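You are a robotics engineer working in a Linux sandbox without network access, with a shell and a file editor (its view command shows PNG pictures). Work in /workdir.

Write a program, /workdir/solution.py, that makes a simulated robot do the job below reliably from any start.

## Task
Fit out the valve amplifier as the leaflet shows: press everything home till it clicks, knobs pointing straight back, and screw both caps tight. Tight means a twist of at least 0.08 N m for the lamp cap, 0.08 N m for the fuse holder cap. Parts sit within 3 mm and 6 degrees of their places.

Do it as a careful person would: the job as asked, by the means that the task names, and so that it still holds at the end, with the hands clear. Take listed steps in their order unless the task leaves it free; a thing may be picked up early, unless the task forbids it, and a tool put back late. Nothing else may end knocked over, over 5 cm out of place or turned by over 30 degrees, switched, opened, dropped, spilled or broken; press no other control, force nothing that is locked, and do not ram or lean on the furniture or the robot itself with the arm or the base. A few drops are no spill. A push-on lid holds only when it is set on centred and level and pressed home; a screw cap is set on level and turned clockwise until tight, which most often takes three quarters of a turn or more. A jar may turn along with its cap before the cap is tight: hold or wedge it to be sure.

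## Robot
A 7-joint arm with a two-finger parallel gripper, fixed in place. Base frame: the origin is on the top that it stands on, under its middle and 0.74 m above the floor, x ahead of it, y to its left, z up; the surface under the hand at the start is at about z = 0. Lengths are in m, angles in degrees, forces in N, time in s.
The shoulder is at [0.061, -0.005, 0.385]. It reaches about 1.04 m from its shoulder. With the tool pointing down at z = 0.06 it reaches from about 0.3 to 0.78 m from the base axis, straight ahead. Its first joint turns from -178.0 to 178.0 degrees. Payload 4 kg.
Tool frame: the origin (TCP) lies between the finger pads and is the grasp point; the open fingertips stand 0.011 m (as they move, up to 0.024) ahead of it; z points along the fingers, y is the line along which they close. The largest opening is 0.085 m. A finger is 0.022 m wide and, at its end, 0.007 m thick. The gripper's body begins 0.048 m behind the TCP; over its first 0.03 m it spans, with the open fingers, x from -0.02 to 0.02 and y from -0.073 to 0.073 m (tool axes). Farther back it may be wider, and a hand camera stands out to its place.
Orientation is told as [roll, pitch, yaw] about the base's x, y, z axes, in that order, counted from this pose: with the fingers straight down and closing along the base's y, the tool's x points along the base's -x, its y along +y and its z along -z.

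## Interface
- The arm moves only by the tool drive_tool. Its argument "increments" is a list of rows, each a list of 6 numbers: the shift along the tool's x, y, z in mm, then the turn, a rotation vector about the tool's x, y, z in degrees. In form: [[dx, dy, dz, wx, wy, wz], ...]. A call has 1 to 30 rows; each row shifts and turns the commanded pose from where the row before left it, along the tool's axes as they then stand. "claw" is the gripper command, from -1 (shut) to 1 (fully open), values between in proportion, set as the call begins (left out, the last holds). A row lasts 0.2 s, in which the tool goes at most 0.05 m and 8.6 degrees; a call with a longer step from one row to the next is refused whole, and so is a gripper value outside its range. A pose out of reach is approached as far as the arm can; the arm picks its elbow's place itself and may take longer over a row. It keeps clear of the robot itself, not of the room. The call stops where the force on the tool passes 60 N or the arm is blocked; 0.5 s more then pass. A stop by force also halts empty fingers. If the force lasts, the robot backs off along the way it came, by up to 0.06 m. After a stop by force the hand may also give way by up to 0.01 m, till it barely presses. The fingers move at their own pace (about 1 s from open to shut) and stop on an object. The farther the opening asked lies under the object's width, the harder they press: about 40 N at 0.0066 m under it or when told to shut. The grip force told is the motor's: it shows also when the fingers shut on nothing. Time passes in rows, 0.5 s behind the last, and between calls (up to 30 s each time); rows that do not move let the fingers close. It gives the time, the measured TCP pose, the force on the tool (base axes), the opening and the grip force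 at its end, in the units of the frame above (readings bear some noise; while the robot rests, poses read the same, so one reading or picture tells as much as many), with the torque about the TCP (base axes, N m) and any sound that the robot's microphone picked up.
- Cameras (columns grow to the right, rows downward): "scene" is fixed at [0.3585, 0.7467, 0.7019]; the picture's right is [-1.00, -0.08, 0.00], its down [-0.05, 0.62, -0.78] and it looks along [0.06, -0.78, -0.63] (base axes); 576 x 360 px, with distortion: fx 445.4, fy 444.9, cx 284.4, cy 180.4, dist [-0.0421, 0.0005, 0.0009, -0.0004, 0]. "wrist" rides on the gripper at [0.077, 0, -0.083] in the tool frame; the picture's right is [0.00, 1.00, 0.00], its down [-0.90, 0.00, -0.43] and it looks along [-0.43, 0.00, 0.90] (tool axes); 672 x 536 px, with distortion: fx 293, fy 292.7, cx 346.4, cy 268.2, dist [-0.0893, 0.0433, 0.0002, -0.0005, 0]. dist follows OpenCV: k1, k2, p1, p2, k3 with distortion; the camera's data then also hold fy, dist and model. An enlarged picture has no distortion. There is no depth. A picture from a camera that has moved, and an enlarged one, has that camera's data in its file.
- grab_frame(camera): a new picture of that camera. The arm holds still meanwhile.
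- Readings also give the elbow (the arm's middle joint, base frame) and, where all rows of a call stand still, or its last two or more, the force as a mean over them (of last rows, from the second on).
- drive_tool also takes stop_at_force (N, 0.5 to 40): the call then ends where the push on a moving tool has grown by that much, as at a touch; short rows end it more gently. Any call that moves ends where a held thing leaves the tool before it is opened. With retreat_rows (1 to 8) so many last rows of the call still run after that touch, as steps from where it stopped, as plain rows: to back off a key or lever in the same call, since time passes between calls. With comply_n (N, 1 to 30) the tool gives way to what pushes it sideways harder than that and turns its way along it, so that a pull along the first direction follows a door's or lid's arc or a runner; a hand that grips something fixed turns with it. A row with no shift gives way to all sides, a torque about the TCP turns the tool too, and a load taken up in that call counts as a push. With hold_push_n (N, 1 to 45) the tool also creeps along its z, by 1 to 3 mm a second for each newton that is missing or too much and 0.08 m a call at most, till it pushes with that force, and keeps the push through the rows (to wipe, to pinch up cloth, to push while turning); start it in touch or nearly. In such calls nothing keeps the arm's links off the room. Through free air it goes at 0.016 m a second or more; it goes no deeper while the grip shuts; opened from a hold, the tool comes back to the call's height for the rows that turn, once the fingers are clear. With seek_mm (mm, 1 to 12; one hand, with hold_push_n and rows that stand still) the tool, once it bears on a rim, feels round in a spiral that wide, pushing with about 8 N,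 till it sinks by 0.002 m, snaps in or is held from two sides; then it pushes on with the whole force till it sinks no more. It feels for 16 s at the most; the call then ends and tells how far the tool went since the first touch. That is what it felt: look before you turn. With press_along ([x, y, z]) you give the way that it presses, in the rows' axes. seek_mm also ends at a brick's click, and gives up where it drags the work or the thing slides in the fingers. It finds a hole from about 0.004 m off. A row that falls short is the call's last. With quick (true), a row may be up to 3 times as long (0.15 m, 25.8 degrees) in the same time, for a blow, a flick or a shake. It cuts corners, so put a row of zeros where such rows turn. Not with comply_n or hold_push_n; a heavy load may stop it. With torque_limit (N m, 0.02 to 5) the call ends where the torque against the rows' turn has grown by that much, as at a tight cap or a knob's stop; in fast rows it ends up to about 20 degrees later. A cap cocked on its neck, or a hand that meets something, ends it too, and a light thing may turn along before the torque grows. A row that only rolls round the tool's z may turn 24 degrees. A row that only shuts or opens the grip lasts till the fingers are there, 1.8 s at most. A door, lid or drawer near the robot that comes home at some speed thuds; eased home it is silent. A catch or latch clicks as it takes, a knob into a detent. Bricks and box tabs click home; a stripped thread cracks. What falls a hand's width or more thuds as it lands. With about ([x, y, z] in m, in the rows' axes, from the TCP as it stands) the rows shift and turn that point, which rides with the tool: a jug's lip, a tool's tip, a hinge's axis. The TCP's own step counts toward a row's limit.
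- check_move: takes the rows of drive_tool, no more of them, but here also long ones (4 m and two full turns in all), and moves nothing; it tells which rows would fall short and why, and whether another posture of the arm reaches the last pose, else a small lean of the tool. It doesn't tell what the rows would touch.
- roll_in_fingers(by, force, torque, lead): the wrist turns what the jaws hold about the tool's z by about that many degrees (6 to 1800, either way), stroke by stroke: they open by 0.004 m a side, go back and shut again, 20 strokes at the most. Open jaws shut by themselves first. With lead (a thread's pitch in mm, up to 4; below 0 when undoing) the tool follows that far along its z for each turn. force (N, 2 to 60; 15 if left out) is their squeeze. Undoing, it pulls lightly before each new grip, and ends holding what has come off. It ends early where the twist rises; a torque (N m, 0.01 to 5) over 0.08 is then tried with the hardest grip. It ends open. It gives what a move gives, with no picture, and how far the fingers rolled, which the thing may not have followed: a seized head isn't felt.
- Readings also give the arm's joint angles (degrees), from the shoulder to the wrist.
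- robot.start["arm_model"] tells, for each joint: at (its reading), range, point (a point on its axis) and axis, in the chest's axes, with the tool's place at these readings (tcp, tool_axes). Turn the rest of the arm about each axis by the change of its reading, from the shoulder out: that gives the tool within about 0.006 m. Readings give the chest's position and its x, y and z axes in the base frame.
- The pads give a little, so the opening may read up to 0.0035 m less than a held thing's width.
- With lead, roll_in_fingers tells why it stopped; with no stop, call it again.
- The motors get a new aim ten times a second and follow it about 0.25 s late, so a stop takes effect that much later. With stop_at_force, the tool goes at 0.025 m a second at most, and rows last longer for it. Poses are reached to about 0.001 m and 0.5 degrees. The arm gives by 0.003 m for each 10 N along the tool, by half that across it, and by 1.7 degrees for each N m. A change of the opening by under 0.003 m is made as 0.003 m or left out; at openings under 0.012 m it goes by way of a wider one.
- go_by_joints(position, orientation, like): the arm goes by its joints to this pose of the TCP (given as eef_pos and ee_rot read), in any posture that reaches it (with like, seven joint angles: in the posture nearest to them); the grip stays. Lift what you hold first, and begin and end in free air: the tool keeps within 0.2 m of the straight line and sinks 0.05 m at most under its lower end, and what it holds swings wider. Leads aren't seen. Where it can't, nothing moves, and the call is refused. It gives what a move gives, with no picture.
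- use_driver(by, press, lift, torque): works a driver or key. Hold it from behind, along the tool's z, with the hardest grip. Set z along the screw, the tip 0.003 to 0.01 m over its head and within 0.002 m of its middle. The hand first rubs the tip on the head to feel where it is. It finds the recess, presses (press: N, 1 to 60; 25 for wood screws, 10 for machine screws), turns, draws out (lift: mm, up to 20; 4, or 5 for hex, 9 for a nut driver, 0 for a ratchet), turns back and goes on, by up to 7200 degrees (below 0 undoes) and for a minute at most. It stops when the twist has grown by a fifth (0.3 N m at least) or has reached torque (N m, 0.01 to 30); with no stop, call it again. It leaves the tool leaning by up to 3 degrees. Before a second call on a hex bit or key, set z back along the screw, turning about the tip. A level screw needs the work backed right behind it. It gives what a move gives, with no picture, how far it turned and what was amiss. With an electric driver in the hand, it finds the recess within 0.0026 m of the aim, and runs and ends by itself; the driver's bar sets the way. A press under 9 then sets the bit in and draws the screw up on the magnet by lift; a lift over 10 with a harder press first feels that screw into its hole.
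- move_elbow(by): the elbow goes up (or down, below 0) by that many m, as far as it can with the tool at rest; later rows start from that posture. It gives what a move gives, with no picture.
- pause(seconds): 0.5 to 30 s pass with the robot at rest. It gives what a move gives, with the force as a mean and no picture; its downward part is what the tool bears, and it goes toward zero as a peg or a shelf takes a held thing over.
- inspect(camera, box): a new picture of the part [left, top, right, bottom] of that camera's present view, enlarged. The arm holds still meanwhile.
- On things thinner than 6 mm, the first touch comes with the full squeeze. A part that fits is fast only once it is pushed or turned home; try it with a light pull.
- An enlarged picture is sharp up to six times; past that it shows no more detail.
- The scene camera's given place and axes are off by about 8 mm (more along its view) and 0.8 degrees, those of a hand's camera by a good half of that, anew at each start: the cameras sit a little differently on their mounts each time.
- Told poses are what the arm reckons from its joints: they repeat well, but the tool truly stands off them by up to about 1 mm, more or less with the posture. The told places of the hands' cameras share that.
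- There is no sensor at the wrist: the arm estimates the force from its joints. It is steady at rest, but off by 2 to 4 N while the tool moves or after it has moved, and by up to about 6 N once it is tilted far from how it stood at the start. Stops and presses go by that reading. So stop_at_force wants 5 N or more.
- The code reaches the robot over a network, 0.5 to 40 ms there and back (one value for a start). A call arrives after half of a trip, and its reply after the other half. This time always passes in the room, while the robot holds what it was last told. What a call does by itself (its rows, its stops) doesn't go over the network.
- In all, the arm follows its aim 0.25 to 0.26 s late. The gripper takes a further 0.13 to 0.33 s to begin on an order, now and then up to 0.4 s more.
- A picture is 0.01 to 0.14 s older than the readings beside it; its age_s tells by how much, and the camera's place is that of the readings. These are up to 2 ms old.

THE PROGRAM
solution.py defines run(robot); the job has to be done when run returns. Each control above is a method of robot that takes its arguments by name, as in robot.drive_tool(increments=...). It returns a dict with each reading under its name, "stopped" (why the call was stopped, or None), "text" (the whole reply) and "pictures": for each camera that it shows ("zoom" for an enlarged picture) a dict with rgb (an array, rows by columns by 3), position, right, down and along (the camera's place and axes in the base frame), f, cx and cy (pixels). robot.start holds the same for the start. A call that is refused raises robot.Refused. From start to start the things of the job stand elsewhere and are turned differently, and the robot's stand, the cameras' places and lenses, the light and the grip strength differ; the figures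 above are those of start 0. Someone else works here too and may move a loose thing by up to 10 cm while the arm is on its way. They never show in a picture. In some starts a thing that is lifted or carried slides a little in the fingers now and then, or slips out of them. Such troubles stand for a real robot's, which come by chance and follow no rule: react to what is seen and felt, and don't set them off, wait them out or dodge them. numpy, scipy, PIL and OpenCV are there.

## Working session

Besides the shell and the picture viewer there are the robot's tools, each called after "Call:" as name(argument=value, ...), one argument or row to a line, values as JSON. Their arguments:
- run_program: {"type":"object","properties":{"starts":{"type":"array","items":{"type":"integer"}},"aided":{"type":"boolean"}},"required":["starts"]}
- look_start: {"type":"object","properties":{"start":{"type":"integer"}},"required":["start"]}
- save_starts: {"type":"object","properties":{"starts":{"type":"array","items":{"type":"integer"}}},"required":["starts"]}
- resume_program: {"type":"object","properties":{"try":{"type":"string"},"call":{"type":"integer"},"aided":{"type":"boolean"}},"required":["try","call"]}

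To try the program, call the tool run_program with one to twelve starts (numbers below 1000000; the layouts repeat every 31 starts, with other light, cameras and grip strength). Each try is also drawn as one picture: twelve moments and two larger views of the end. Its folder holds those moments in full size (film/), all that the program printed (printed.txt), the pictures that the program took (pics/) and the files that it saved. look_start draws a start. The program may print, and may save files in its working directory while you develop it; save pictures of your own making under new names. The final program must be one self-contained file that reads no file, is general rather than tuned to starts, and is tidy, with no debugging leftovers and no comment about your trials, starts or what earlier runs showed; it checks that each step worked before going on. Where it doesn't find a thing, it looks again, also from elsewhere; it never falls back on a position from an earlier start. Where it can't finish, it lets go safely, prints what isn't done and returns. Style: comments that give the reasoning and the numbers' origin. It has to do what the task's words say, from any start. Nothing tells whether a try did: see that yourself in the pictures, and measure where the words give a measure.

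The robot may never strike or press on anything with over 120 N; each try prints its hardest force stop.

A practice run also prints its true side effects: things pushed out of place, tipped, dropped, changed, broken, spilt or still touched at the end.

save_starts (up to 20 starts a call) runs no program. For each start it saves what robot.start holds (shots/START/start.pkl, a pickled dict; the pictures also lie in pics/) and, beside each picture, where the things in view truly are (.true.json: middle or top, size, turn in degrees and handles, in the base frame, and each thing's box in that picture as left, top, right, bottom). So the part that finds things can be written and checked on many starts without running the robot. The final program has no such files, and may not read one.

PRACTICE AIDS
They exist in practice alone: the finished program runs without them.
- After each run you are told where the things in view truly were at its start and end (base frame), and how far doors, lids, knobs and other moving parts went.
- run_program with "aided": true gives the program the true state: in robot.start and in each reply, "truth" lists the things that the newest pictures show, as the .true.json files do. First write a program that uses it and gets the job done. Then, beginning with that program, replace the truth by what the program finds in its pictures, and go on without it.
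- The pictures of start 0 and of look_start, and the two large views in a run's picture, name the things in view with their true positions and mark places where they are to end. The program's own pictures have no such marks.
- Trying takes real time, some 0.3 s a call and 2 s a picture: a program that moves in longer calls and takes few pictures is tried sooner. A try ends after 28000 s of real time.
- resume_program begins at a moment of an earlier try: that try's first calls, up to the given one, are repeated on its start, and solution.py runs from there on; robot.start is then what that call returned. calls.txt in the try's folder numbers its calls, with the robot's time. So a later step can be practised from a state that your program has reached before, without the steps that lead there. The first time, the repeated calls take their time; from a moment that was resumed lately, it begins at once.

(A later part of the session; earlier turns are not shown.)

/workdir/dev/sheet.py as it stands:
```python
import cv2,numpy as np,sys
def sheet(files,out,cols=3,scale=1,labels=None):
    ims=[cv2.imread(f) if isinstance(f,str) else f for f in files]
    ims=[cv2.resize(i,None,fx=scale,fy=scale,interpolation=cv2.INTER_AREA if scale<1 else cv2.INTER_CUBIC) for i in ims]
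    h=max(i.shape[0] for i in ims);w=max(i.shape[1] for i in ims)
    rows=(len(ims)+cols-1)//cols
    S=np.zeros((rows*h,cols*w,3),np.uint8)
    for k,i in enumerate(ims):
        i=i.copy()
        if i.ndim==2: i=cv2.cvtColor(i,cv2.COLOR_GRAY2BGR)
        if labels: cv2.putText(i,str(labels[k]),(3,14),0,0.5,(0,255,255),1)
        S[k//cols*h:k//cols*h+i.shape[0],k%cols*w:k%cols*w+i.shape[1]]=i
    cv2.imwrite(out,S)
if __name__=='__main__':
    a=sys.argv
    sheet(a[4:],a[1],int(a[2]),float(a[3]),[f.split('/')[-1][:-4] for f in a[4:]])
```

```bash
cd /workdir; cat dev/x4.py; for s in 172; do echo == $s; cat runs/038_start$s/ev.txt | cut -c1-200 | head -220; done
```

```text
# experiment: the part is not where the program believes it is in the fingers
def experiment(job,R):
    arm,mv=job.arm,job.mover
    rng=np.random.default_rng(int(R.start['pictures']['wrist']['rgb'].sum())%100000)
    pick=Handler.pick; count=collections.Counter(); now=[None]; lost=[]
    def sliding(s,transfer):
        pick(s,transfer); load=mv.load
        if count[now[0]]<2 and rng.random()<0.5:
            count[now[0]]+=1
            up=unit((UP@arm.tool.rot)*[1,0,1]); lying=s.held().lying
            most=min(11,0.8*load.kind.radius) if lying else min(16,0.35*load.kind.length)
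            d=rng.uniform(0.4,1)*most; a=rng.normal()*4
            load.pose=load.pose.turned(about(Y,a),UP*0.015).shifted(up*d*MM)
            R.ev('SLIDE',load.kind.name,'lying' if lying else 'up','%.1f %.1f'%(d,a))
    Handler.pick=sliding
    job.surveyor.find_chassis(); job.surveyor.search()
    for k,seat in enumerate(SEATS):
        now[0]=k
        try: job.fill(seat); job.done.append(seat)
        except Hopeless as t:
            R.ev('GAVE UP',t); lost.append(k); job.plans=[]
            for step in (job.unload,job.handler.put_down_here):
                if mv.load:
                    with contextlib.suppress(Trouble): step()
    sys.stdout.write('lost %s\n'%lost)
== 172
22 t35 calib (-3.9 -1.1 -7.2) [-0.27 -0.2  -0.06] chassis (344.0 -57.1 0.1) -133.9 s0.80
22 t35 align (0.7 -0.8 -0.4) (76.9 0.1 -83.2)
39 t58 located rack (558.5 168.8 0.1) -136.9
39 t58 study (565.9 173.5) missing {'knob': 6, 'fuse': 1, 'bulb': 1, 'fuse cap': 1, 'lamp cap': 1, 'preamp valve': 2, 'shield': 3}
57 t83 located tray (117.7 -279.7 0.1) -135.2
57 t83 study (122.0 -287.6) missing {'bulb': 1, 'preamp valve': 2, 'shield': 3}
68 t111 examine shield (250 -330 14) LY40/90 74/86 ok T(0.1 -0.7 0.4)/90
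80 t134 examine shield (108 -396 22) LY-30/90 73/90 ok T(1.2 -0.5 0.1)/91
91 t152 examine shield (185 -352 21) LY-67/104 72/87 ok T(0.5 -0.7 0.3)/104
104 t182 examine preamp valve (531 254 10) LY70/89 76/86 ok T(0.4 -1.5 -0.2)/90
115 t200 examine preamp valve (479 202 10) LY22/90 71/89 ok T(0.5 -1.3 -0.4)/90
127 t228 examine bulb (133 -349 13) LY61/87 88/89 ok 
127 t228 == seat 0 knob
127 t228 PLAN knob (134 -288 17) up0 c0.2 a0 h3 tilt0 -> seat cpu0
132 t238  glance knob 88/80 d (-0.3 0.4 -0.0) a0.1 z8.1 ptr -36.2 T(0.6 -0.0 0.1)/0 
136 t243  grip w20.8/21.0 f38 off (0.7 0.6 0.4)
138 t249 STOP stopped in row 18: the held thing left the tool; the commanded pose is now the measured one
138 t249 TROUBLE the part slipped out of the fingers
165 t284 study (400.8 102.1) missing {'knob': 1}
177 t306 examine knob (418 110 61) LY-67/179 90/84 ok T(0.9 -1.0 0.7)/180
177 t306 PLAN knob (418 110 61) LY-67/179 c9.2 a120 h3 tilt61 -> lay cpu2
181 t314  glance knob 80/24 d (-0.1 1.6 -0.1) a0.1 z70.6 ptr 55.6? T(0.8 0.6 0.6)/180 
185 t319  grip w20.0/21.0 f38 off (0.4 -0.2 0.2)
186 t320 SLIDE knob up 4.7 -0.4
190 t328  held 94/61 d (0.4 4.1 0.3) a0.3 spin-54.2 TAKEN T(0.6 -2.3 1.7)/89
195 t334  glance knob 81/42 d (2.5 0.6 -0.0) a1.0 z12.2 ptr 43.5 T(-0.1 -1.4 2.2)/90 
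195 t334 PLAN knob (96 -266 16) up0 c0.4 a8 h3 tilt8 -> seat cpu0
200 t344  glance knob 89/63 d (-0.3 0.9 -0.0) a0.1 z8.0 ptr 29.3 T(0.8 0.3 -0.0)/0 
204 t349  grip w20.8/21.0 f38 off (-0.2 0.3 0.0)
205 t350 SLIDE knob up 3.9 -4.3
208 t356  held 90/27 d (0.6 0.6 -5.8) a1.7 spin1.0 TAKEN T(1.0 0.7 -2.3)/5
209 t356  refit s0.89 (0.1 0.2 0.0) -0.01
213 t359  trued by 0.0 left -0.0
215 t362  inserted foot (-0.2 -0.2 53.5) clicks 1
218 t365  glance knob 97/72 d (-0.3 -0.1 -0.3) a1.6 z54.8 ptr -0.1 T(0.2 -1.4 -0.2)/0 
218 t365 == seat 1 knob
218 t365 PLAN knob (139 -222 16) up0 c0.5 a8 h3 tilt8 -> seat cpu0
222 t371  glance knob 87/76 d (-0.3 0.7 -0.0) a0.1 z8.0 ptr -11.8 T(0.5 -0.1 -0.0)/0 
226 t376  grip w20.0/21.0 f38 off (-0.4 0.1 0.2)
227 t377 SLIDE knob up 3.0 -0.9
230 t382  held 93/14 d (0.6 0.1 -3.8) a4.2 spin1.1 TAKEN T(0.0 -0.3 -1.3)/1
231 t382  refit s0.85 (-0.1 -0.2 0.0) 0.08
237 t386  trued by 1.1 left -0.2
239 t389  inserted foot (-0.2 0.2 53.6) clicks 1
242 t392  glance knob 91/52 d (0.2 -0.5 -0.6) a1.0 z54.5 ptr 1.1 T(0.9 -1.5 -0.5)/0 
242 t392 == seat 2 knob
242 t392 PLAN knob (178 -244 16) up0 c0.4 a8 h3 tilt8 -> seat cpu0
246 t397  glance knob 87/68 d (-0.3 0.6 -0.0) a0.1 z7.9 ptr 18.8 T(1.3 -0.0 -0.1)/0 
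250 t402  grip w20.8/21.0 f38 off (-0.3 0.4 0.3)
251 t403 SLIDE knob up 5.5 -4.8
251 t403 TROUBLE the knob cannot be put there as it is held
252 t403  held 93/58 d (-0.1 0.3 -6.2) a2.1 spin-0.0 TAKEN T(-0.7 0.2 -1.8)/0
255 t408  held 91/29 d (0.7 -0.1 0.3) a1.2 spin-0.8 TAKEN T(0.5 0.0 -1.0)/3
256 t408  refit s0.85 (-0.5 0.2 0.0) -0.04
260 t411  trued by 0.0 left 0.6
263 t415  inserted foot (0.4 -0.1 54.1) clicks 1
266 t418  glance knob 96/82 d (0.3 -0.3 -0.7) a1.5 z54.4 ptr 1.1 T(0.2 -0.8 -0.6)/0 
266 t418 == seat 3 knob
266 t418 PLAN knob (90 -332 17) up0 c0.5 a8 h3 tilt8 -> seat cpu0
271 t426  glance knob 89/72 d (0.2 0.3 -0.0) a0.1 z8.0 ptr 48.9 T(1.1 0.1 0.0)/0 
275 t431  grip w20.8/21.0 f38 off (0.2 -0.3 0.8)
276 t432 SLIDE knob up 5.4 2.3
276 t432 TROUBLE the knob cannot be put there as it is held
277 t432  held 92/21 d (0.3 0.2 -5.3) a2.0 spin0.2 TAKEN T(1.4 0.5 -0.0)/0
280 t437  held 98/36 d (0.2 0.0 -0.3) a0.3 spin-0.5 TAKEN T(0.8 -1.0 0.1)/4
281 t437  refit s0.79 (0.8 -0.2 0.0) 0.01
285 t441  trued by 0.0 left 0.4
287 t443  inserted foot (0.0 -0.2 54.7) clicks 1
290 t446  glance knob 92/59 d (-0.5 0.2 -0.2) a1.4 z54.9 ptr 0.4 T(0.6 -0.2 -0.1)/0 
290 t446 == seat 4 knob
290 t446 PLAN knob (52 -310 16) up0 c0.5 a15 h7 tilt15 -> seat cpu0
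294 t452  glance knob 85/53 d (-0.3 -0.2 -0.0) a0.1 z8.0 ptr -56.3 T(1.1 -0.6 -0.0)/0 
298 t457  grip w20.8/21.0 f37 off (0.4 0.2 -0.3)
302 t463  held 92/63 d (0.2 0.0 0.1) a1.4 spin5.7 TAKEN T(0.9 -0.3 0.3)/0
303 t463  refit s0.80 (-0.6 0.0 0.0) -0.02
307 t467  trued by 0.0 left -0.4
309 t469  inserted foot (-0.2 -0.5 54.9) clicks 1
312 t472  glance knob 90/71 d (-0.2 0.0 -0.7) a1.4 z54.5 ptr -0.0  
312 t472 == seat 5 knob
312 t472 PLAN knob (332 240 12) LY89/90 c4.7 a90 h10 tilt2 -> lay cpu1
317 t481  glance knob 71/49 d (0.4 1.2 0.0) a0.2 z12.2 ptr -137.8 T(0.3 -0.1 2.2)/90 
320 t484  sound dz0.0 tool-0.3
321 t485  grip w20.3/21.0 f38 off (0.8 0.5 0.3)
322 t487 SLIDE knob lying 8.3 3.3
322 t487 TROUBLE the knob cannot be put there as it is held
323 t487  held 43/31 d (0.1 -7.9 0.0) a2.0 spin75.2 TAKEN T(-0.1 -8.3 9.1)/90
323 t487 TROUBLE the knob cannot be put there as it is held
324 t487  held 71/58 d (0.2 -17.7 -0.2) a0.1 spin111.5 TAKEN T(0.1 -10.1 8.8)/90
324 t487 TROUBLE the knob cannot be put there as it is held
325 t487  held 25/7 d (0.4 -13.9 0.6) a1.2 spin0.9 TAKEN T(0.5 -24.0 10.3)/90
325 t487 TROUBLE the knob cannot be put there as it is held
326 t487  held 23/11 d (0.2 -11.5 -0.5) a0.5 spin-1.6 TAKEN T(0.4 -20.6 9.4)/90
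326 t487 TROUBLE the knob cannot be put there as it is held
327 t487  held 18/4 d (0.3 -13.8 -1.1) a0.6 spin-0.2 TAKEN T(0.7 -22.7 8.9)/90
327 t487 TROUBLE the knob cannot be put there as it is held
328 t487  held 22/13 d (0.1 -11.4 -0.9) a0.9 spin-3.1 TAKEN T(0.4 -19.9 9.4)/90
328 t487 TROUBLE the knob cannot be put there as it is held
329 t487  held 9/18 d (0.4 -14.6 -1.2) a1.2 spin0.2 TAKEN T(0.8 -22.4 9.5)/90
329 t487 TROUBLE the knob cannot be put there as it is held
330 t487  held 10/11 d (0.2 -10.5 -1.2) a0.1 spin0.0 TAKEN T(0.7 -17.9 10.2)/90
330 t487 TROUBLE the knob cannot be put there as it is held
331 t487  held 10/27 d (0.3 -12.1 -1.3) a0.2 spin1.6 TAKEN T(0.9 -19.0 10.6)/90
331 t487 TROUBLE the knob cannot be put there as it is held
332 t487  held 22/5 d (0.4 -21.5 -0.2) a2.1 spin-1.5 TAKEN 
332 t487 TROUBLE the knob cannot be put there as it is held
333 t487  held 20/0 d (0.3 -17.8 -0.6) a1.4 spin-0.9 TAKEN T(0.9 -24.3 11.9)/90
333 t487 GAVE UP gave up on the knob
337 t499  glance knob 31/31 d (-1.0 -1.8 -0.1) a3.0 z21.3 ptr 88.3 T(-0.7 -4.6 12.7)/90 FAIL
348 t517  glance3 knob 24/33 d (-0.3 -3.4 -0.8) a10.6 z21.3 ptr 88.3 T(-0.7 -4.6 12.7)/90 FAIL
348 t517 == seat 6 fuse
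348 t517 PLAN fuse (45 -250 23) up2 c1.6 a22 h28 tilt20 -> seat cpu6
352 t529  glance fuse 78/26 d (0.1 0.1 -0.0) a0.1 z7.7  T(0.3 -0.3 -0.4)/0 
356 t534  grip w6.4/6.0 f36 off (0.1 -0.4 0.4)
357 t535 SLIDE fuse up 10.8 2.3
360 t539  held 60/64 d (0.9 -0.4 -0.7) a3.8  TAKEN T(2.3 -1.6 9.2)/4
361 t539  refit s0.88 (0.5 0.4 0.0) -0.02
366 t544  held 28/55 d (-0.2 0.8 -11.7) a1.3   T(2.5 -1.7 -14.2)/31
370 t547  held 56/25 d (-0.9 1.2 -8.3) a1.8  TAKEN T(1.9 -0.7 -10.3)/32
370 t547  inserted foot (-2.4 2.0 67.2) clicks 0
373 t550  glance fuse 47/76 d (1.7 -1.6 -1.2) a1.0 z51.0   
373 t550 == seat 7 bulb
373 t550 PLAN bulb (133 -349 13) LY61/87 c7.2 a90 h24 tilt3 -> lay cpu3
378 t559  glance bulb 92/95 d (0.1 -0.1 0.0) a0.2 z12.8   
384 t567  sound dz-1.0 tool-2.5
385 t568  grip w9.9/10.0 f38 off (0.5 -0.2 1.8)
390 t579  held 93/70 d (0.2 -0.2 0.2) a0.9  TAKEN 
395 t585  glance bulb 90/86 d (0.1 0.9 0.1) a0.6 z4.1   
395 t585 PLAN bulb (209 -448 4) LY-120/88 c6.2 a37 h14 tilt51 -> seat cpu1
399 t591  glance bulb 94/93 d (0.1 -0.8 -0.0) a0.3 z4.1   
407 t600  sound dz0.1 tool-0.9
408 t602  grip w10.4/10.0 f38 off (-0.4 0.3 1.1)
409 t603 SLIDE bulb lying 2.1 1.6
412 t611  held 93/89 d (-1.5 -0.1 0.4) a3.4  TAKEN 
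413 t611  refit s0.81 (-0.4 -0.4 0.0) 0.06
417 t614  held 86/47 d (0.4 0.1 -0.2) a1.2  TAKEN 
417 t614  inserted foot (0.7 0.6 59.0) clicks 0
420 t617  glance bulb 92/48 d (0.2 0.4 -0.1) a0.6 z53.3   
431 t631  top press True
431 t631 == seat 8 fuse cap
431 t631 PLAN fuse cap (83 -214 18) up0 c0.6 a22 h9 tilt22 -> seat cpu0
435 t636  glance fuse cap 92/58 d (-0.1 1.2 0.0) a0.1 z8.1   
439 t641  grip w20.3/21.0 f37 off (0.4 0.2 0.0)
440 t643 SLIDE fuse cap up 5.9 3.2
443 t646  held 78/37 d (0.4 0.1 -5.8) a0.1  TAKEN 
444 t646  refit s0.90 (0.4 0.2 0.0) -0.07
447 t650  inserted foot (-0.2 0.1 71.5) clicks 0
450 t653  glance fuse cap 96/58 d (-0.2 0.1 -0.1) a0.7 z71.0   
450 t653  stroke tilt23 sweep105
529 t796  screwed True
530 t796  glance fuse cap 96/48 d (0.2 -0.3 -0.8) a0.2 z68.0   
530 t796 == seat 9 lamp cap
530 t796 PLAN lamp cap (117 -181 23) up0 c0.8 a15 h6 tilt15 -> seat cpu0
534 t800  glance lamp cap 71/39 d (-0.4 0.8 0.0) a0.1 z8.3   
538 t805  grip w22.7/23.0 f38 off (0.4 -0.3 -0.3)
542 t810  held 91/57 d (0.8 0.2 0.6) a0.3  TAKEN 
543 t810  refit s0.84 (-0.2 -0.1 0.0) 0.03
546 t814  inserted foot (0.2 0.1 61.7) clicks 0
549 t817  glance lamp cap 91/44 d (0.8 -0.7 1.1) a0.5 z62.3   
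549 t817  stroke tilt23 sweep105
629 t965  screwed True
630 t965  glance lamp cap 84/38 d (0.3 -0.2 -0.0) a0.2 z58.9   
630 t965 == seat 10 preamp valve
630 t965 PLAN preamp valve (580 233 40) up0 c0.2 a0 h24 tilt0 -> seat cpu0
635 t974  glance preamp valve 72/83 d (0.2 0.4 0.0) a0.1 z13.3  T(0.5 -0.5 -0.2)/0 
639 t979  grip w20.3/21.0 f37 off (0.4 -0.2 -0.5)
640 t981 SLIDE preamp valve up 13.5 8.1
640 t981 TROUBLE the preamp valve cannot be put there as it is held
641 t981  held 59/87 d (1.0 3.6 -12.9) a7.9  TAKEN T(1.3 -1.5 1.8)/0
645 t988  held 73/86 d (-0.0 -0.3 -2.6) a1.1  TAKEN T(1.4 -0.1 1.4)/0
646 t988  refit s0.78 (-0.2 -0.1 0.0) -0.01
652 t995  inserted foot (1.4 0.4 54.3) clicks 1
654 t998 == seat 11 preamp valve
654 t998 PLAN preamp valve (531 254 10) LY70/89 c4.7 a60 h41 tilt29 -> seat cpu1
659 t1007  glance preamp valve 77/85 d (0.4 -0.1 0.1) a0.4 z10.3  T(0.6 -1.5 -0.2)/90 
667 t1016  sound dz-0.9 tool-1.8
668 t1017  grip w21.1/21.0 f38 off (-0.1 -0.4 2.0)
673 t1028  held 68/85 d (-1.4 1.5 0.8) a2.1  TAKEN T(-0.4 -1.2 0.0)/2
674 t1028  refit s0.70 (-0.2 -0.1 0.0) 0.07
680 t1036  inserted foot (0.1 -1.1 53.5) clicks 1
682 t1038 == seat 12 preamp valve
682 t1038 PLAN preamp valve (479 203 10) LY21/89 c7.3 a90 h7 tilt15 -> lay cpu3
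686 t1047  glance preamp valve 82/87 d (1.2 -0.1 -0.0) a0.8 z10.5  T(1.4 -0.6 -0.1)/90 
694 t1056  sound dz-2.2 tool-3.8
695 t1057  grip w20.3/21.0 f38 off (-0.2 -0.4 3.9)
700 t1065  held 79/76 d (-1.3 -1.6 0.8) a0.6  TAKEN T(0.4 -1.2 -1.0)/91
701 t1066 TROUBLE something is in the way
702 t1066  held 72/78 d (0.1 0.1 0.8) a0.2  TAKEN T(-0.5 -1.2 0.2)/91
719 t1084 study (346.2 216.2) missing {'knob': 1}
737 t1107  glance4 power valve 41/69 d (0.0 -0.1 -0.2) a0.4 z9.4  T(0.3 -1.3 -0.1)/0 FAIL
737 t1107 study (558.4 168.8) missing {'knob': 1}
749 t1129 examine knob (337 243 8) up0 28/1 NO T(6.3 1.5 -1.0)/90
767 t1155 study (117.7 -279.7) missing {'knob': 1}
785 t1180 study (343.7 -57.3) missing {'knob': 1}
802 t1198 study (-74.7 -348.2) missing {'knob': 1}
812 t1213 examine knob (-124 -491 10) LY-41/92 26/9 NO 
831 t1238 study (618.4 372.6) missing {'knob': 1}
852 t1275 study (-81.0 -206.4) missing {'knob': 1}
870 t1301 study (393.3 311.6) missing {'knob': 1}
887 t1327 study (316.2 -446.7) missing {'knob': 1}
897 t1345 examine knob (337 -195 123) LY108/94 25/11 NO 
915 t1363 study (732.1 -14.2) missing {'knob': 1}
918 t1370  held 59/67 d (0.0 2.0 -0.7) a2.1  TAKEN T(-0.1 -1.1 2.3)/107
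923 t1377  glance preamp valve 74/85 d (0.1 -0.6 0.2) a0.5 z7.2  T(-0.5 -3.0 -2.9)/90 
935 t1396 examine preamp valve (421 270 10) LY90/89 77/79 ok T(0.2 -1.6 0.4)/90
935 t1396 PLAN preamp valve (421 270 10) LY90/89 c2.8 a37 h31 tilt52 -> seat cpu0
940 t1404  glance preamp valve 74/81 d (-0.1 0.4 -0.0) a0.0 z10.1  T(0.2 -1.3 0.4)/90 
943 t1408  sound dz0.0 tool0.6
944 t1409  grip w20.3/21.0 f38 off (0.1 -1.1 -0.9)
948 t1417  held 60/81 d (0.1 0.2 0.4) a0.2  TAKEN T(1.4 -1.1 0.6)/2
949 t1417  refit s0.66 (0.2 0.2 0.0) 0.01
955 t1425  inserted foot (-0.1 0.1 53.1) clicks 1
957 t1427 == seat 13 shield
957 t1427 PLAN shield (108 -397 22) LY-30/91 c2.7 a45 h44 tilt48 -> seat cpu1
962 t1438  glance shield 64/96 d (-0.1 0.2 -0.1) a0.1 z22.6  T(1.6 -1.0 0.1)/91 
965 t1441  sound dz0.0 tool-0.2
966 t1443  grip w28.8/29.0 f38 off (-0.1 -0.1 -0.3)
972 t1457  held 92/26 d (-1.3 -0.6 -0.8) a0.6  TAKEN T(0.1 -0.5 0.2)/1
973 t1457  refit s0.49 (-0.4 -0.1 0.0) 0.07
979 t1466  inserted foot (-0.3 -0.4 50.7) clicks 0
982 t1469  glance shield 92/9 d (-0.3 -0.9 0.8) a0.1 z53.3  T(-0.3 -1.3 -0.7)/0 
```

```bash
cd /workdir; cat src/70_survey.py; python3 dev/rn.py 3 1 38:172 360 366 370 373 450
```

```text
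# --------------------------------------------------------------------------------------
# Surveying the bench
# --------------------------------------------------------------------------------------

CALIBRATED, FIXTURE_SEEN = 0.55, 0.42  # shares of edges that tell a true fit from a chance one
WORTH_A_LOOK = 0.04  # the score below which a rough sighting is a chance one
CLOSE_RADIUS = 0.125  # of the ball that a close-up of an area takes in: a whole tray
# Large parts are sought first, so that they are not taken for small ones.
SEARCH_ORDER = (RECTIFIER, POWER, SHIELD, PREAMP, LAMP_CAP, KNOB, FUSE_CAP, BULB, FUSE)


class Surveyor:
    """Keeps the bench's record true to what the wrist camera sees."""

    def __init__(self, mover):
        self.mover, self.arm, self.bench = mover, mover.arm, mover.bench

    def find_chassis(self):
        """Finds the chassis from high up, calibrates the camera on it, and finds the leaflet."""
        bench = self.bench
        for side in (15, 55, -25, 95, -65):
            middle = SHOULDER * [1, 1, 0] + 0.3 * heading(side)
            with contextlib.suppress(Trouble):
                self.mover.look(middle, 0.62, slanted(5, side), dips=[-12])
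            overview = self.arm.picture()
            pose, support = search_fixture([overview], CHASSIS, Plan(middle, 0.45, 3 * MM), bench.level)
            if support > FIXTURE_SEEN:
                bench.move(CHASSIS, pose)
                if pictures := self.calibrate():
                    bench.leaflet = search_leaflet([overview] + pictures, bench.row()) or bench.leaflet
                    return
        raise Trouble("the chassis was not found")

    def calibrate(self):
        """Rolling the tool shows the camera's offset across it, leaning shows the offset along it.
        Gives the pictures taken, or None if they don't agree."""
        bench, row, pictures, tools = self.bench, self.bench.row(), [], []
        for along, slant, side, roll in ((-60, 30, 180, -100), (0, 10, 0, -100), (60, 30, 0, 0),
                                         (0, 22, -90, 0), (-60, 30, 180, 100), (60, 25, 0, 100)):
            point = row.place(np.array([along, -15, CHASSIS.top]) * MM)
            sides = row.yaw + side + np.array([0, -30, 30, -60, 60])
            spins = bearing(point - SHOULDER) + 180 + roll + np.array([0, -20, 20, -40, 40])
            with contextlib.suppress(Trouble):
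                self.mover.look(point, 0.28, slanted(slant, sides), spins)
                pictures.append(self.arm.picture())
                tools.append(self.arm.tool)
        if len(pictures) < 4:
            return None
        mount_error, pose, support = calibrate(pictures, bench.poses[CHASSIS], bench.part_solids())
        if support < CALIBRATED:
            return None
        bench.move(CHASSIS, pose)
        bench.level = pose.pos[2]
        plate = np.vstack([picture.colours(CHASSIS.face(pose)) for picture in pictures])
        self.arm.align(stacked(tools), stacked([picture.told for picture in pictures]))
        self.arm.calibration.mount_error = mount_error
        self.arm.calibration.plate_rgb = tuple(np.median(plate, 0))
        return pictures

    def views(self, point, radius, distance, slant, bearings, wide=True):
        """Wide pictures and close-ups of the ball about a point, from each of the bearings."""
        wides, closes = [], []
        for side in bearings:
            try:
                self.mover.look(point, distance, slanted(slant, side + np.array([0, -20, 20])))
            except Dropped:
                raise
            except Trouble:
                continue
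            wides += [self.arm.picture()] if wide else []
            closes.append(self.arm.close_up(point, radius))
        return wides, closes

    def missing(self):
        """How many parts of each kind are not accounted for."""
        known = self.bench.parts + [self.mover.load] * bool(self.mover.load)
        return (collections.Counter(seat.kind for seat in SEATS)
                - collections.Counter(part.kind for part in known))

    def places(self):
        """Where to look for things: beside the chassis's ends, on it, and then all around it."""
        bench = self.bench
        for fixture, x in ((RACK, -0.32), (TRAY, 0.32)):
            yield bench.poses[fixture].pos if fixture in bench.poses else bench.row().place([x, 0, 0])
        around = [(way * x, y) for x, y in ((0.5, -0.1), (0.3, -0.22), (0.3, 0.25)) for way in (1, -1)]
        for x, y in [(0, 0)] + around:
            point = bench.row().place([x, y, 0])
            out = (point - SHOULDER) * [1, 1, 0]
            yield point + unit(out) * max(0, 0.25 - norm(out))  # nearer, the arm hides too much

    def search(self, first=None, needed=None, side=45):
        """Looks at one area after another till a part of the needed kind is known, or all parts."""
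        areas = []
        for point in itertools.chain([] if first is None else [first], self.places()):
            if areas and (not self.missing() or self.bench.loose(needed)):
                break
            if all(norm((point - plan.middle)[:2]) > 0.05 for _, plan in areas):
                areas += self.study(point, side)
            if RACK in self.bench.poses and TRAY in self.bench.poses:
                self.find_strays([area for area in areas if area[0]])
                areas = [([], plan) for _, plan in areas]

    def study(self, point, side):
        """Looks at an area from four sides, beginning with this one, and checks the fixtures and the
        parts that belong there. Gives a list of the areas looked at: their pictures and their plans."""
        bench = self.bench
        point = np.r_[point[:2], bench.level + 0.015]
        sides = bench.row().yaw + side + np.arange(0, 360, 90)
        wide, close = self.views(point, CLOSE_RADIUS, 0.31, 19, sides)
        plan = Plan(point, 0.26, 2 * MM)
        if len(wide) < 2:
            return []
        moved = [fixture for fixture in (CHASSIS, RACK, TRAY) if self.locate(fixture, plan, wide, close)]
        for part in [part for part in bench.parts if not part.seat]:
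            pictures = sharpest(close, part.middle)
            if len(pictures) > 2 and not self.confirm(part, pictures, lean=2):
                bench.parts.remove(part)
        for fixture in (RACK, TRAY):
            if fixture in bench.poses and norm((bench.poses[fixture].pos - point)[:2]) < 0.05:
                self.check_store(fixture, close)
        areas = [(wide + close, plan)]
        for fixture in moved:
            if norm((bench.poses[fixture].pos - point)[:2]) >= 0.05:
                areas += self.study(bench.poses[fixture].pos, side)
        return areas

    def locate(self, fixture, plan, wide, close):
        """Updates a fixture's pose if the pictures should show it. Tells whether it is newly there."""
        bench, old = self.bench, self.bench.poses.get(fixture)
        if old and norm((old.pos - plan.middle)[:2]) > 0.12 + max(fixture.size) / 2 * MM:
            return False
        others = [solid for other, pose in bench.poses.items() if other is not fixture
                  for solid in other.solids(pose)] + bench.part_solids()
        pose, support = fit_fixture(wide, fixture, old, others) if old else (None, 0)
        anew = support < FIXTURE_SEEN or face_share(wide, fixture, pose) < 0.4
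        if anew:
            pose, support = search_fixture(wide, fixture, plan, bench.level, others)
            if support < FIXTURE_SEEN:
                if fixture is CHASSIS:
                    self.find_chassis()
                return False
            if old and abs(wrap(pose.yaw - old.yaw)) > 90:  # the outline is alike both ways round
                pose = pose @ HALF_TURN
        if norm((pose.pos - plan.middle)[:2]) < 0.05:
            pose = fit_fixture(close, fixture, pose, others, shift=1)[0]
        bench.move(fixture, pose)
        return anew

    def check_store(self, fixture, pictures):
        """Looks for missing parts where they are kept. On first sight these also show which way
        round the fixture stands."""
        bench, trials = self.bench, []
        first_sight = not any(part.kind is seat.kind for part in bench.parts
                              for seat in STORES if seat.fixture is fixture)
        for pose in [bench.poses[fixture], bench.poses[fixture] @ HALF_TURN][:1 + first_sight]:
            bench.poses[fixture] = pose
            seats = [seat for seat in STORES
                     if seat.fixture is fixture and self.missing()[seat.kind] and bench.vacant(seat)]
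            # Parts lean a little in their holes, the slimmer the more.
            trials.append((pose, [fit_part(pictures, seat.kind, bench.place(seat, seat.home), bench.things(),
                                           lean=0.3 + (seat.mouth - seat.home) / seat.kind.radius)
                                  for seat in seats]))
        bench.poses[fixture], sightings = max(trials, key=lambda trial: sum(s.score for s in trial[1]))
        for sighting in sorted(sightings, key=lambda s: -s.certainty):
            # Fits to empty places in a store stay under 0.15, those to parts in them reach 0.4.
            if sighting.certainty > 0.28 and self.missing()[sighting.part.kind]:
                bench.parts.append(sighting.part)
                self.read_pointer(sighting.part, pictures)

    def find_strays(self, areas):
        """Finds missing parts anywhere in the areas, then notes what else lies there."""
        bench = self.bench
        for kind in SEARCH_ORDER:
            if not self.missing()[kind]:
                continue
            sightings = [s for area in areas for s in TintMap(*area, bench).sightings(kind)]
            for sighting in sorted(sightings, key=lambda s: -s.score)[:self.missing()[kind] + 2]:
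                taken = distance_to(bench.part_solids(), sighting.part.middle) < 0
                if self.missing()[kind] and sighting.score > WORTH_A_LOOK and not taken:
                    self.examine(sighting.part)
        for pictures, plan in areas:
            tint_map = TintMap(pictures, plan, bench)
            bench.clutter = [old for old in bench.clutter if norm(old.plan.middle - plan.middle) > 0.1]
            bench.clutter.append(Clutter(tint_map))
            bench.bare |= tint_map.bare()

    def close_views(self, part):
        """Close-ups of a part toward both its ends and from its side, or else from higher up,
        till three show it clear of the cloth."""
        along = bearing(part.pose.axis) if part.lying else self.bench.row().yaw
        pictures, hull = [], part.pose.place(part.kind.hull)
        for slant, side in ((35, 0), (35, 90), (35, 180), (35, 270), (16, 290), (16, 160), (16, 70), (16, 0)):
            if sum(picture.veiled(hull).mean() < 0.3 for picture in pictures) < 3:
                pictures += self.views(part.middle, 0.02 + part.kind.length / 2 * MM, 0.29 - slant * MM,
                                       slant, [along + side], wide=False)[1]
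        return pictures

    def examine(self, part):
        """Takes close looks at what may be a part, and notes it if it is one."""
        pictures, others, sighting = self.close_views(part), self.bench.things(), Sighting(part, 0, 0)
        for _ in range(2):  # from a poor start, the fit needs a second round
            if sighting.certainty < 0.6:
                sighting = fit_either_way(pictures, part.kind, sighting.part.pose, self.bench, others,
                                          thorough=True)
        if sighting.certainty > 0.46 and len(pictures) > 1:  # a plug in the cable case reaches 0.42
            part = sighting.part
            if part.kind.hole:
                part.pose = max(part.pose, end_for_end(part.kind, part.pose),
                                key=lambda pose: hole_shown(pictures, part.kind, pose, others))
            self.bench.parts.append(part)
            self.read_pointer(part, pictures)

    def check_seat(self, seat):
        """Notes a part that has got into its seat unseen, as by slipping out of the fingers there."""
        bench = self.bench
        pictures = self.close_views(Part(seat.kind, bench.place(seat, seat.snug)))
        sighting = max((fit_part(pictures, seat.kind, bench.place(seat, height), bench.things(), 1, 1.5, 2)
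                        for height in np.arange(seat.home, seat.snug + 8, 3)), key=lambda s: s.score)
        if sighting.sure:
            sighting.part.seat = seat
            bench.parts.append(sighting.part)
            self.read_pointer(sighting.part, pictures)

    def confirm(self, part, pictures, **spreads):
        """Whether the pictures show a known part about where it should be; refines its pose if so."""
        sighting = fit_part(pictures, part.kind, part.pose, self.bench.things(part), **spreads)
        if sighting.sure:
            part.pose = sighting.part.pose
            self.read_pointer(part, pictures)
        return sighting.sure

    def glance(self, part, **spreads):
        """The same from where the hand is or, if something stands in the way, from where nothing does.
        A part that isn't seen from several sides either is struck from the record."""
        points = part.pose.place(part.kind.hull)
        points, others = points[points[:, 2] > part.middle[2]], self.bench.things(part)
        if in_sight(others, points, self.arm.camera.pos).mean() < 0.6:
            ways = np.vstack([slanted(slant, range(0, 360, 30)) for slant in (10, 25)])
            shares = np.array([in_sight(others, points, part.middle + 0.25 * way).mean() for way in ways])
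            self.mover.look(part.middle, 0.25, ways[shares > shares.max() - 0.1], dips=[-14])
        picture = self.arm.close_up(part.middle, 0.015 + part.kind.length / 2 * MM)
        if not (self.confirm(part, [picture], **spreads)
                or self.confirm(part, self.close_views(part), shift=3, rise=1, lean=3, swing=8)):
            self.bench.parts.remove(part)
            raise Trouble(f"the {part.kind.name} is not where it should be", part.middle)

    @staticmethod
    def read_pointer(part, pictures):
        if part.kind is KNOB:
            poses = (along_pointer(picture, part.pose) for picture in sharpest(pictures, part.top))
            part.pose = next(filter(None, poses), part.pose)
```

```bash
cd /workdir; cat src/57_finding.py
```

```text
# --------------------------------------------------------------------------------------
# Finding parts
# --------------------------------------------------------------------------------------

UPSIDE_DOWN = about(Y, 180.0)


def end_for_end(kind, pose):
    return pose @ Pose([0, 0, kind.length * MM], UPSIDE_DOWN)


def part_edges(kind, others):
    """The `edges` function of fit_edges for a part. What known things hide is worked out once.
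    A picture in which the cloth hides most of the part is of no use."""
    in_view = {}

    def edges(picture, pose):
        if picture not in in_view:
            points, tangents = kind.edges(pose.local(picture.pose.pos))
            shown = in_sight([kind.opaque(pose)] + others, pose.place(points), picture.pose.pos)
            in_view[picture] = points[shown], tangents[shown]
        points, tangents = in_view[picture]
        bare = ~picture.veiled(pose.place(points))
        bare &= bare.sum() > 0.4 * len(bare)
        return points[bare], tangents[bare]
    return edges


def tint_share(pictures, kind, pose, others):
    """How far the faces that the pictures show have the kind's colours (0 to 1). Shiny faces
    mirror the bench where they are seen at a slant, so those count for little."""
    points, normals, bands = (column[::5] for column in kind.skin)
    points, normals, bands = pose.place(points), normals @ pose.rot.T, bands[:, 0]
    found, total = np.zeros((2, len(kind.bands)))
    for picture in pictures:
        px, facing = picture.project(points), dot(normals, unit(picture.pose.pos - points))
        use = np.flatnonzero((facing > 0.2) & (bands >= 0) & picture.shows(px) & ~picture.veiled(points))
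        if len(use):
            use = use[in_sight([kind.shape(pose)] + others, points[use], picture.pose.pos)]
            tints = sample(picture.tints, px[use]) / 255
            for band, (tint, _, _) in enumerate(kind.bands):
                weight = facing[use] ** 3 * (bands[use] == band)
                found[band] += weight @ tints[:, tint]
                total[band] += weight.sum()
    weight = np.sqrt(total)
    return float(np.sqrt(found / np.maximum(total, 1e-9)) @ weight / max(weight.sum(), 1e-9)) ** 2


@dataclass
class Sighting:
    part: Part
    edges: float  # the share of its edges that the pictures show
    tints: float  # the share of its faces that have the right colour

    @property
    def score(self):
        return self.edges * self.tints

    @property
    def certainty(self):
        """Edges count for more than colours, since a shield may mirror its colour away."""
        return self.edges * max(self.tints, 0) ** 0.25

    @property
    def sure(self):
        """Whether a part is where it was expected. Fits to empty sockets reach about 0.35."""
        return self.certainty > 0.42


def fit_part(pictures, kind, pose, others, shift=2.0, rise=0.3, lean=0.5, swing=5.0):
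    """Fits a part to pictures, from a pose whose place is known to about `shift` and `rise` (mm)
    and whose slope and yaw are known to about `lean` and `swing`."""
    part = Part(kind, pose)
    across = unit(np.cross(UP, pose.axis)) if part.lying else X
    axes = np.array([across * lean, UP * swing if part.lying else Y * lean])

    def moved(x):
        return pose.turned(turn(x[3:] @ axes), part.middle).shifted(x[:3] * MM)

    x, support = fit_edges(pictures, lambda x, picture: (moved(x), picture.pose), part_edges(kind, others),
                           [shift, shift, rise, 1, 1], (3 * shift, 1, 0.6, 0.6), search=True)
    return Sighting(Part(kind, moved(x)), support, tint_share(pictures, kind, moved(x), others))


def fit_either_way(pictures, kind, pose, bench, others, thorough=False):
    """Fits a part from a rough pose, with either end as its top. If thorough, one that lies is also
    tried slid along its axis, where a fit is most easily caught, and propped up on something (mm)."""
    fits, starts = [], [(0, 0), (-4, 0), (4, 0), (0, 5), (0, 11)]
    for (slide, lift), way in itertools.product(starts if thorough and Part(kind, pose).lying else starts[:1],
                                                (pose, end_for_end(kind, pose))):
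        way = way.shifted((slide * pose.axis + lift * UP) * MM)
        rough = fit_part(pictures, kind, way, [],
                         shift=2.5, rise=1 + lift / 5, lean=3 + lift / 2, swing=8).part
        if rough.lying:
            way = rough.pose if lift else bench.lay_down(kind, rough.middle, bearing(rough.pose.axis))
            fits.append(fit_part(pictures, kind, way, others, shift=1, rise=0.7, lean=3, swing=3))
            fits[-1].edges -= 0.03 * bool(lift)  # the plainer account wins a tie
        else:
            fits.append(fit_part(pictures, kind, way, others))
    return max(fits, key=lambda fit: fit.score)


def hole_shown(pictures, kind, pose, others):
    """Above 0 if the end that should have the hole looks so, below 0 if it is plain and dark."""
    radius, height = kind.hole
    rim, tangents = ring(0, 0, height, radius, kind.spacing / 2)
    face = pose.place(ring(0, 0, height, (radius + kind.radius) / 2, kind.spacing / 2)[0])
    outward, evidence = pose.axis * (1 if height else -1), 0.0
    for picture in pictures:
        facing, px = unit(picture.pose.pos - face.mean(0)) @ outward, picture.project(face)
        shown = in_sight(others, face, picture.pose.pos) & picture.shows(px)
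        if facing > 0.2 and shown.mean() > 0.4:
            dark = picture.calibration.darkness(sample(picture.rgb, px[shown])).mean()
            support = fit_edges([picture], lambda x, picture: (pose.shifted(x * MM), picture.pose),
                                lambda *_: (rim, tangents), [1, 1, 1], (3, 0.6, 0.6), search=True)[1]
            evidence += facing * shown.mean() * (0.3 - dark * (1 - support))
    return evidence


def fit_held(picture, load, grip_height, others):
    """Fits a part to a picture of it in the hand. Between the pads it can only slide, mostly
    along its axis, and swivel about the line along which they close. Its radius shows to about
    0.12 mm, which leaves the camera's distance that much in doubt."""
    pose = picture.tool @ load.pose
    closing, pivot = picture.tool.rot[:, 1], pose.place([0, 0, grip_height])
    axes = np.array([pose.axis, np.cross(closing, pose.axis), closing])
    doubt = (Part(load.kind, pose).middle - picture.pose.pos) * 0.12 / load.kind.radius

    def state(x, picture):
        return (pose.turned(turn(x[3] * closing), pivot).shifted(x[:3] @ axes * MM),
                picture.pose.shifted(x[4] * doubt))

    x, support = fit_edges([picture], state, part_edges(load.kind, others), [3, 1, 0.25, 3, 1],
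                           (8, 0.8, 0.5, 0.4), search=True)
    pose = state(x, picture)[0]
    return Sighting(Part(load.kind, pose), support, tint_share([picture], load.kind, pose, others))


def along_pointer(picture, pose):
    """A knob's pose turned so that x lies along its white line; None if none is seen.
    The line runs up the side and across the top. On the top it shows its own direction, whatever
    the error in the knob's place. But the top may be lost in glare when the line faces the camera."""
    light, eye = picture.tone().mean(-1), unit(pose.local(picture.pose.pos))

    def contrast(lines, across):
        """How much lighter it is just inside both long sides of lines 1.6 mm wide than outside."""
        points = lines[:, None] + np.array([-1.05, -0.55, 0.55, 1.05])[:, None, None] * across[:, None, None]
        seen = sample(light, picture.project(pose.place(points * MM)))
        return np.sqrt(np.maximum(seen[:, [1, 2]] - seen[:, [0, 3]], 0)).mean(-1).prod(-1)

    def on_top(angles, asides):
        across = heading(angles + 90)
        starts = asides[:, None] * across + UP * (KNOB.length + 0.3)
        outward = np.arange(2.5, 8.3, 0.25)[:, None] * heading(angles)[:, None]
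        return contrast(starts[:, None] + outward, across)

    angles, upward = bearing(eye) + np.arange(-25, 25, 0.2), np.outer(np.arange(5, 16, 0.5), UP)
    scores = contrast(10.5 * heading(angles)[:, None] + upward, heading(angles + 90))
    # Highlights on the flutes score up to 2.1, the line 2.6 or more.
    if scores.max() < 2.3 or abs(angles[scores.argmax()] - bearing(eye)) > 15 or eye[2] > 0.85:
        angles, asides = grid(np.arange(0, 360, 3), np.arange(-1.2, 1.3, 0.15))
        rough = angles[on_top(angles, asides).argmax()]
        angles, asides = grid(rough + np.arange(-12, 12.1, 0.3), np.arange(-1.6, 1.61, 0.04))
        scores = on_top(angles, asides)
        if scores.max() < 0.35 or eye[2] < 0.3:
            return None
    return pose @ Pose(rot=about(UP, angles[scores > 0.9 * scores.max()].mean()))


def sharpest(pictures, point):
    """The pictures that show a point, the most detailed first."""
    return sorted((p for p in pictures if p.shows(p.project(point))), key=lambda p: p.pixel_size(point))


class TintMap:
    """The tints over a plan of the bench, as the mean of all pictures in which nothing known is
    in the way. A thing shows sharply only in the layer at its own height."""
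    STEP = 6 * MM

    def __init__(self, pictures, plan, bench):
        self.pictures, self.plan, self.bench = pictures, plan, bench
        self.ground = bench.ground(np.dstack([plan.xy, 0 * plan.xy[..., 0]]))
        # A fixture's body hides only what is lower. All else that is known is left out altogether.
        bodies = bench.slabs()[1:]
        known = [solid.corners() for solid in bench.things() if isinstance(solid, Rod)]
        known += [leaflet_solid(bench.leaflet, 2).corners()] if bench.leaflet else []
        self.covers = []  # for each pixel, the height below which it shows nothing of use
        for picture in pictures:
            cover = np.full(picture.open.shape, -1, np.float32)
            for box in sorted(bodies, key=lambda box: box.top):
                cover[picture.covered([box.corners()], 0) > 0] = box.top
            cover[picture.covered(known + [ROBOT_STAND[0].corners()], MM) > 0] = 1
            self.covers.append(cover)
        self.layer = functools.cache(self.layer)

    def layer(self, level):
        """Tints (0 to 1) this many steps above the ground, and how many pictures show each cell."""
        points = np.dstack([self.plan.xy, self.ground + level * self.STEP])
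        total, views = 0, 0
        for picture, cover in zip(self.pictures, self.covers):
            px = picture.project(points)
            seen = picture.shows(px) & (sample(cover, px) < points[..., 2] + MM)
            total, views = total + sample(picture.tints, px) * (seen / 255)[..., None], views + seen
        return (total / np.maximum(views, min(1.5, len(self.pictures)))[..., None]).astype(np.float32), views

    def foreign(self, level, breadth):
        """Cells of the bare bench where all pictures show something unknown, at least so broad.
        Deep shade on wood looks like rust."""
        tints, views = self.layer(level)
        cells = ((tints[..., WOOD] + tints[..., RUST] < 0.2) & (views > 1)
                 & (self.ground < self.bench.level + MM))
        disc = cv2.getStructuringElement(cv2.MORPH_ELLIPSE, (int(breadth / self.plan.cell) | 1,) * 2)
        return cv2.morphologyEx(cells.astype(np.uint8), cv2.MORPH_OPEN, disc)

    def bare(self):
        """The squares in which nothing but the bench top is seen."""
        wood = (self.layer(0)[0][..., WOOD] > 0.6) & (self.ground < self.bench.level + MM)
        squares, hits = np.unique(np.round(self.plan.xy[wood] / SQUARE), axis=0, return_counts=True)
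        return set(map(tuple, squares[hits > 0.85 * (SQUARE / self.plan.cell) ** 2]))

    def mean_at(self, points, weights, tint):
        """For each cell, the weighted mean of a tint at these offsets from it."""
        half = int(np.abs(points[:, :2]).max() / self.plan.cell) + 1
        column, row = np.round(points[:, :2] / self.plan.cell).astype(int).T + half
        levels, mean = np.round(points[:, 2] / self.STEP).astype(int), 0
        for level in np.unique(levels):
            kernel = np.zeros((2 * half + 1,) * 2, np.float32)
            np.add.at(kernel, (row, column), weights * (levels == level) / weights.sum())
            mean = mean + cv2.filter2D(self.layer(level)[0][..., tint], -1, kernel,
                                       borderType=cv2.BORDER_CONSTANT)
        return mean

    def match(self, kind, pose):
        """For each cell, how much it looks like the part in this pose: the right tints on the
        faces that look up, and no grey in a ring around them."""
        points, facing, bands = pose.place(kind.skin[0]), kind.skin[1] @ pose.rot[2], kind.skin[2][:, 0]
        uppermost = points[:, 2] > Part(kind, pose).middle[2]
        shares = [self.mean_at(points[use], facing[use] ** 2, tint)
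                  for band, (tint, _, _) in enumerate(kind.bands)
                  if (use := (bands == band) & (facing > 0.5) & uppermost).any()]
        if not shares:
            return np.zeros_like(self.ground)
        rim = np.abs(facing) < 0.3
        around = (points + 4 * MM * kind.skin[1] @ pose.rot.T)[rim & uppermost | rim & Part(kind, pose).lying]
        grey_around = self.mean_at(around, np.ones(len(around)), GREY)
        return np.prod(np.abs(shares), 0) ** (1 / len(shares)) - 0.7 * grey_around

    def candidates(self, kind, most):
        """Rough poses at the likeliest places for a part: lying, upright or upside down."""
        lying = [Pose([0, 0, kind.radius * MM], about(UP, yaw) @ about(Y, 90.0))
                 @ Pose([0, 0, -kind.length / 2 * MM]) for yaw in np.arange(0, 360, 12.0)]
        found, cluttered = [], cv2.dilate(self.foreign(1, 0.04), np.ones((7, 7)))
        for poses, count in ((lying, most), ([Pose(), end_for_end(kind, Pose())], most // 2)):
            scores = np.array([self.match(kind, pose) for pose in poses])
            best = scores.max(0) * (1 - 0.4 * cluttered)  # plugs in the cable case look like valves
            low = self.ground < self.bench.level + 0.06  # nothing gets onto a transformer
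            cells = self.plan.peaks(low * scores.max(0) - 0.12, kind.radius * MM, 4 * count)
            for cell in sorted(cells, key=lambda cell: -best[cell])[:count]:
                pose = poses[scores[:, cell[0], cell[1]].argmax()]
                found.append((pose.shifted([*self.plan.xy[cell], self.ground[cell]]), best[cell]))
        return found

    def sightings(self, kind, most=5):
        """The candidates for a part after fitting them either way round, best first."""
        others, found = self.bench.things(), []
        for pose, match in self.candidates(kind, most):
            pictures = sharpest(self.pictures, Part(kind, pose).middle)[:6]
            found.append(fit_either_way(pictures, kind, pose, self.bench, others))
            found[-1].tints *= match
        return sorted(found, key=lambda s: -s.score)


class Clutter:
    """A solid for whatever else lies about: the space that looks foreign from all sides, in three
    layers. That covers the cable case. The cloth is a heap besides, which the hand can throw over:
    in stereo it rises from 40 mm at its hem to 130 mm, at about 45 degrees."""
    LAYERS = ((1, 12 * MM), (3, 26 * MM), (5, 45 * MM))  # TintMap level, and top
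    HEM, PEAK = 58 * MM, 140 * MM  # the heap's height 12 mm inside the hem, and its greatest
    BEYOND = np.array([0, 0, 0, 0.2])  # how far each layer, and the heap, may go on past the plan

    def __init__(self, tint_map):
        self.plan, self.level, layers = tint_map.plan, tint_map.bench.level, []
        for level, _ in self.LAYERS:
            layers.append(tint_map.foreign(level, 9 * MM) * (layers[-1] if layers else 1))
        patches = cv2.connectedComponents(layers[-1])[1]
        cloth = np.bincount(patches.ravel(), tint_map.layer(3)[0][..., CLOTH].ravel() - 0.4) > 0
        heap = np.zeros_like(layers[-1])
        if cloth[1:].any():  # folds hide parts of it, hence the hull; the layers tell its hem better
            cv2.fillConvexPoly(heap, cv2.convexHull(cv2.findNonZero(layers[-1] * cloth[patches])), 1)
            heap = cv2.erode(cv2.dilate(heap, np.ones((9, 9))), np.ones((21, 21)))
        layers.append(heap)
        aside = [cv2.distanceTransform(1 - cells, cv2.DIST_L2, 5)
                 - cv2.distanceTransform(cells, cv2.DIST_L2, 5) for cells in layers]
        self.aside = np.minimum(np.dstack(aside) * np.float32(self.plan.cell), 0.3)

    def distance(self, points):
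        index = self.plan.index(points)
        inside = np.clip(index, 0, self.plan.count - 1)
        beyond = norm(index - inside)[..., None] * self.plan.cell - self.BEYOND
        asides = np.maximum(sample(self.aside, inside), np.where(beyond > 0, beyond, -1))
        *layers, hem = np.moveaxis(asides, -1, 0)
        height = points[..., 2] - self.level
        heap = np.maximum(outside(hem, height - self.PEAK), (hem + height - self.HEM) / np.sqrt(2))
        return functools.reduce(np.minimum, [outside(aside, height - top)
                                             for aside, (_, top) in zip(layers, self.LAYERS)], heap)
```

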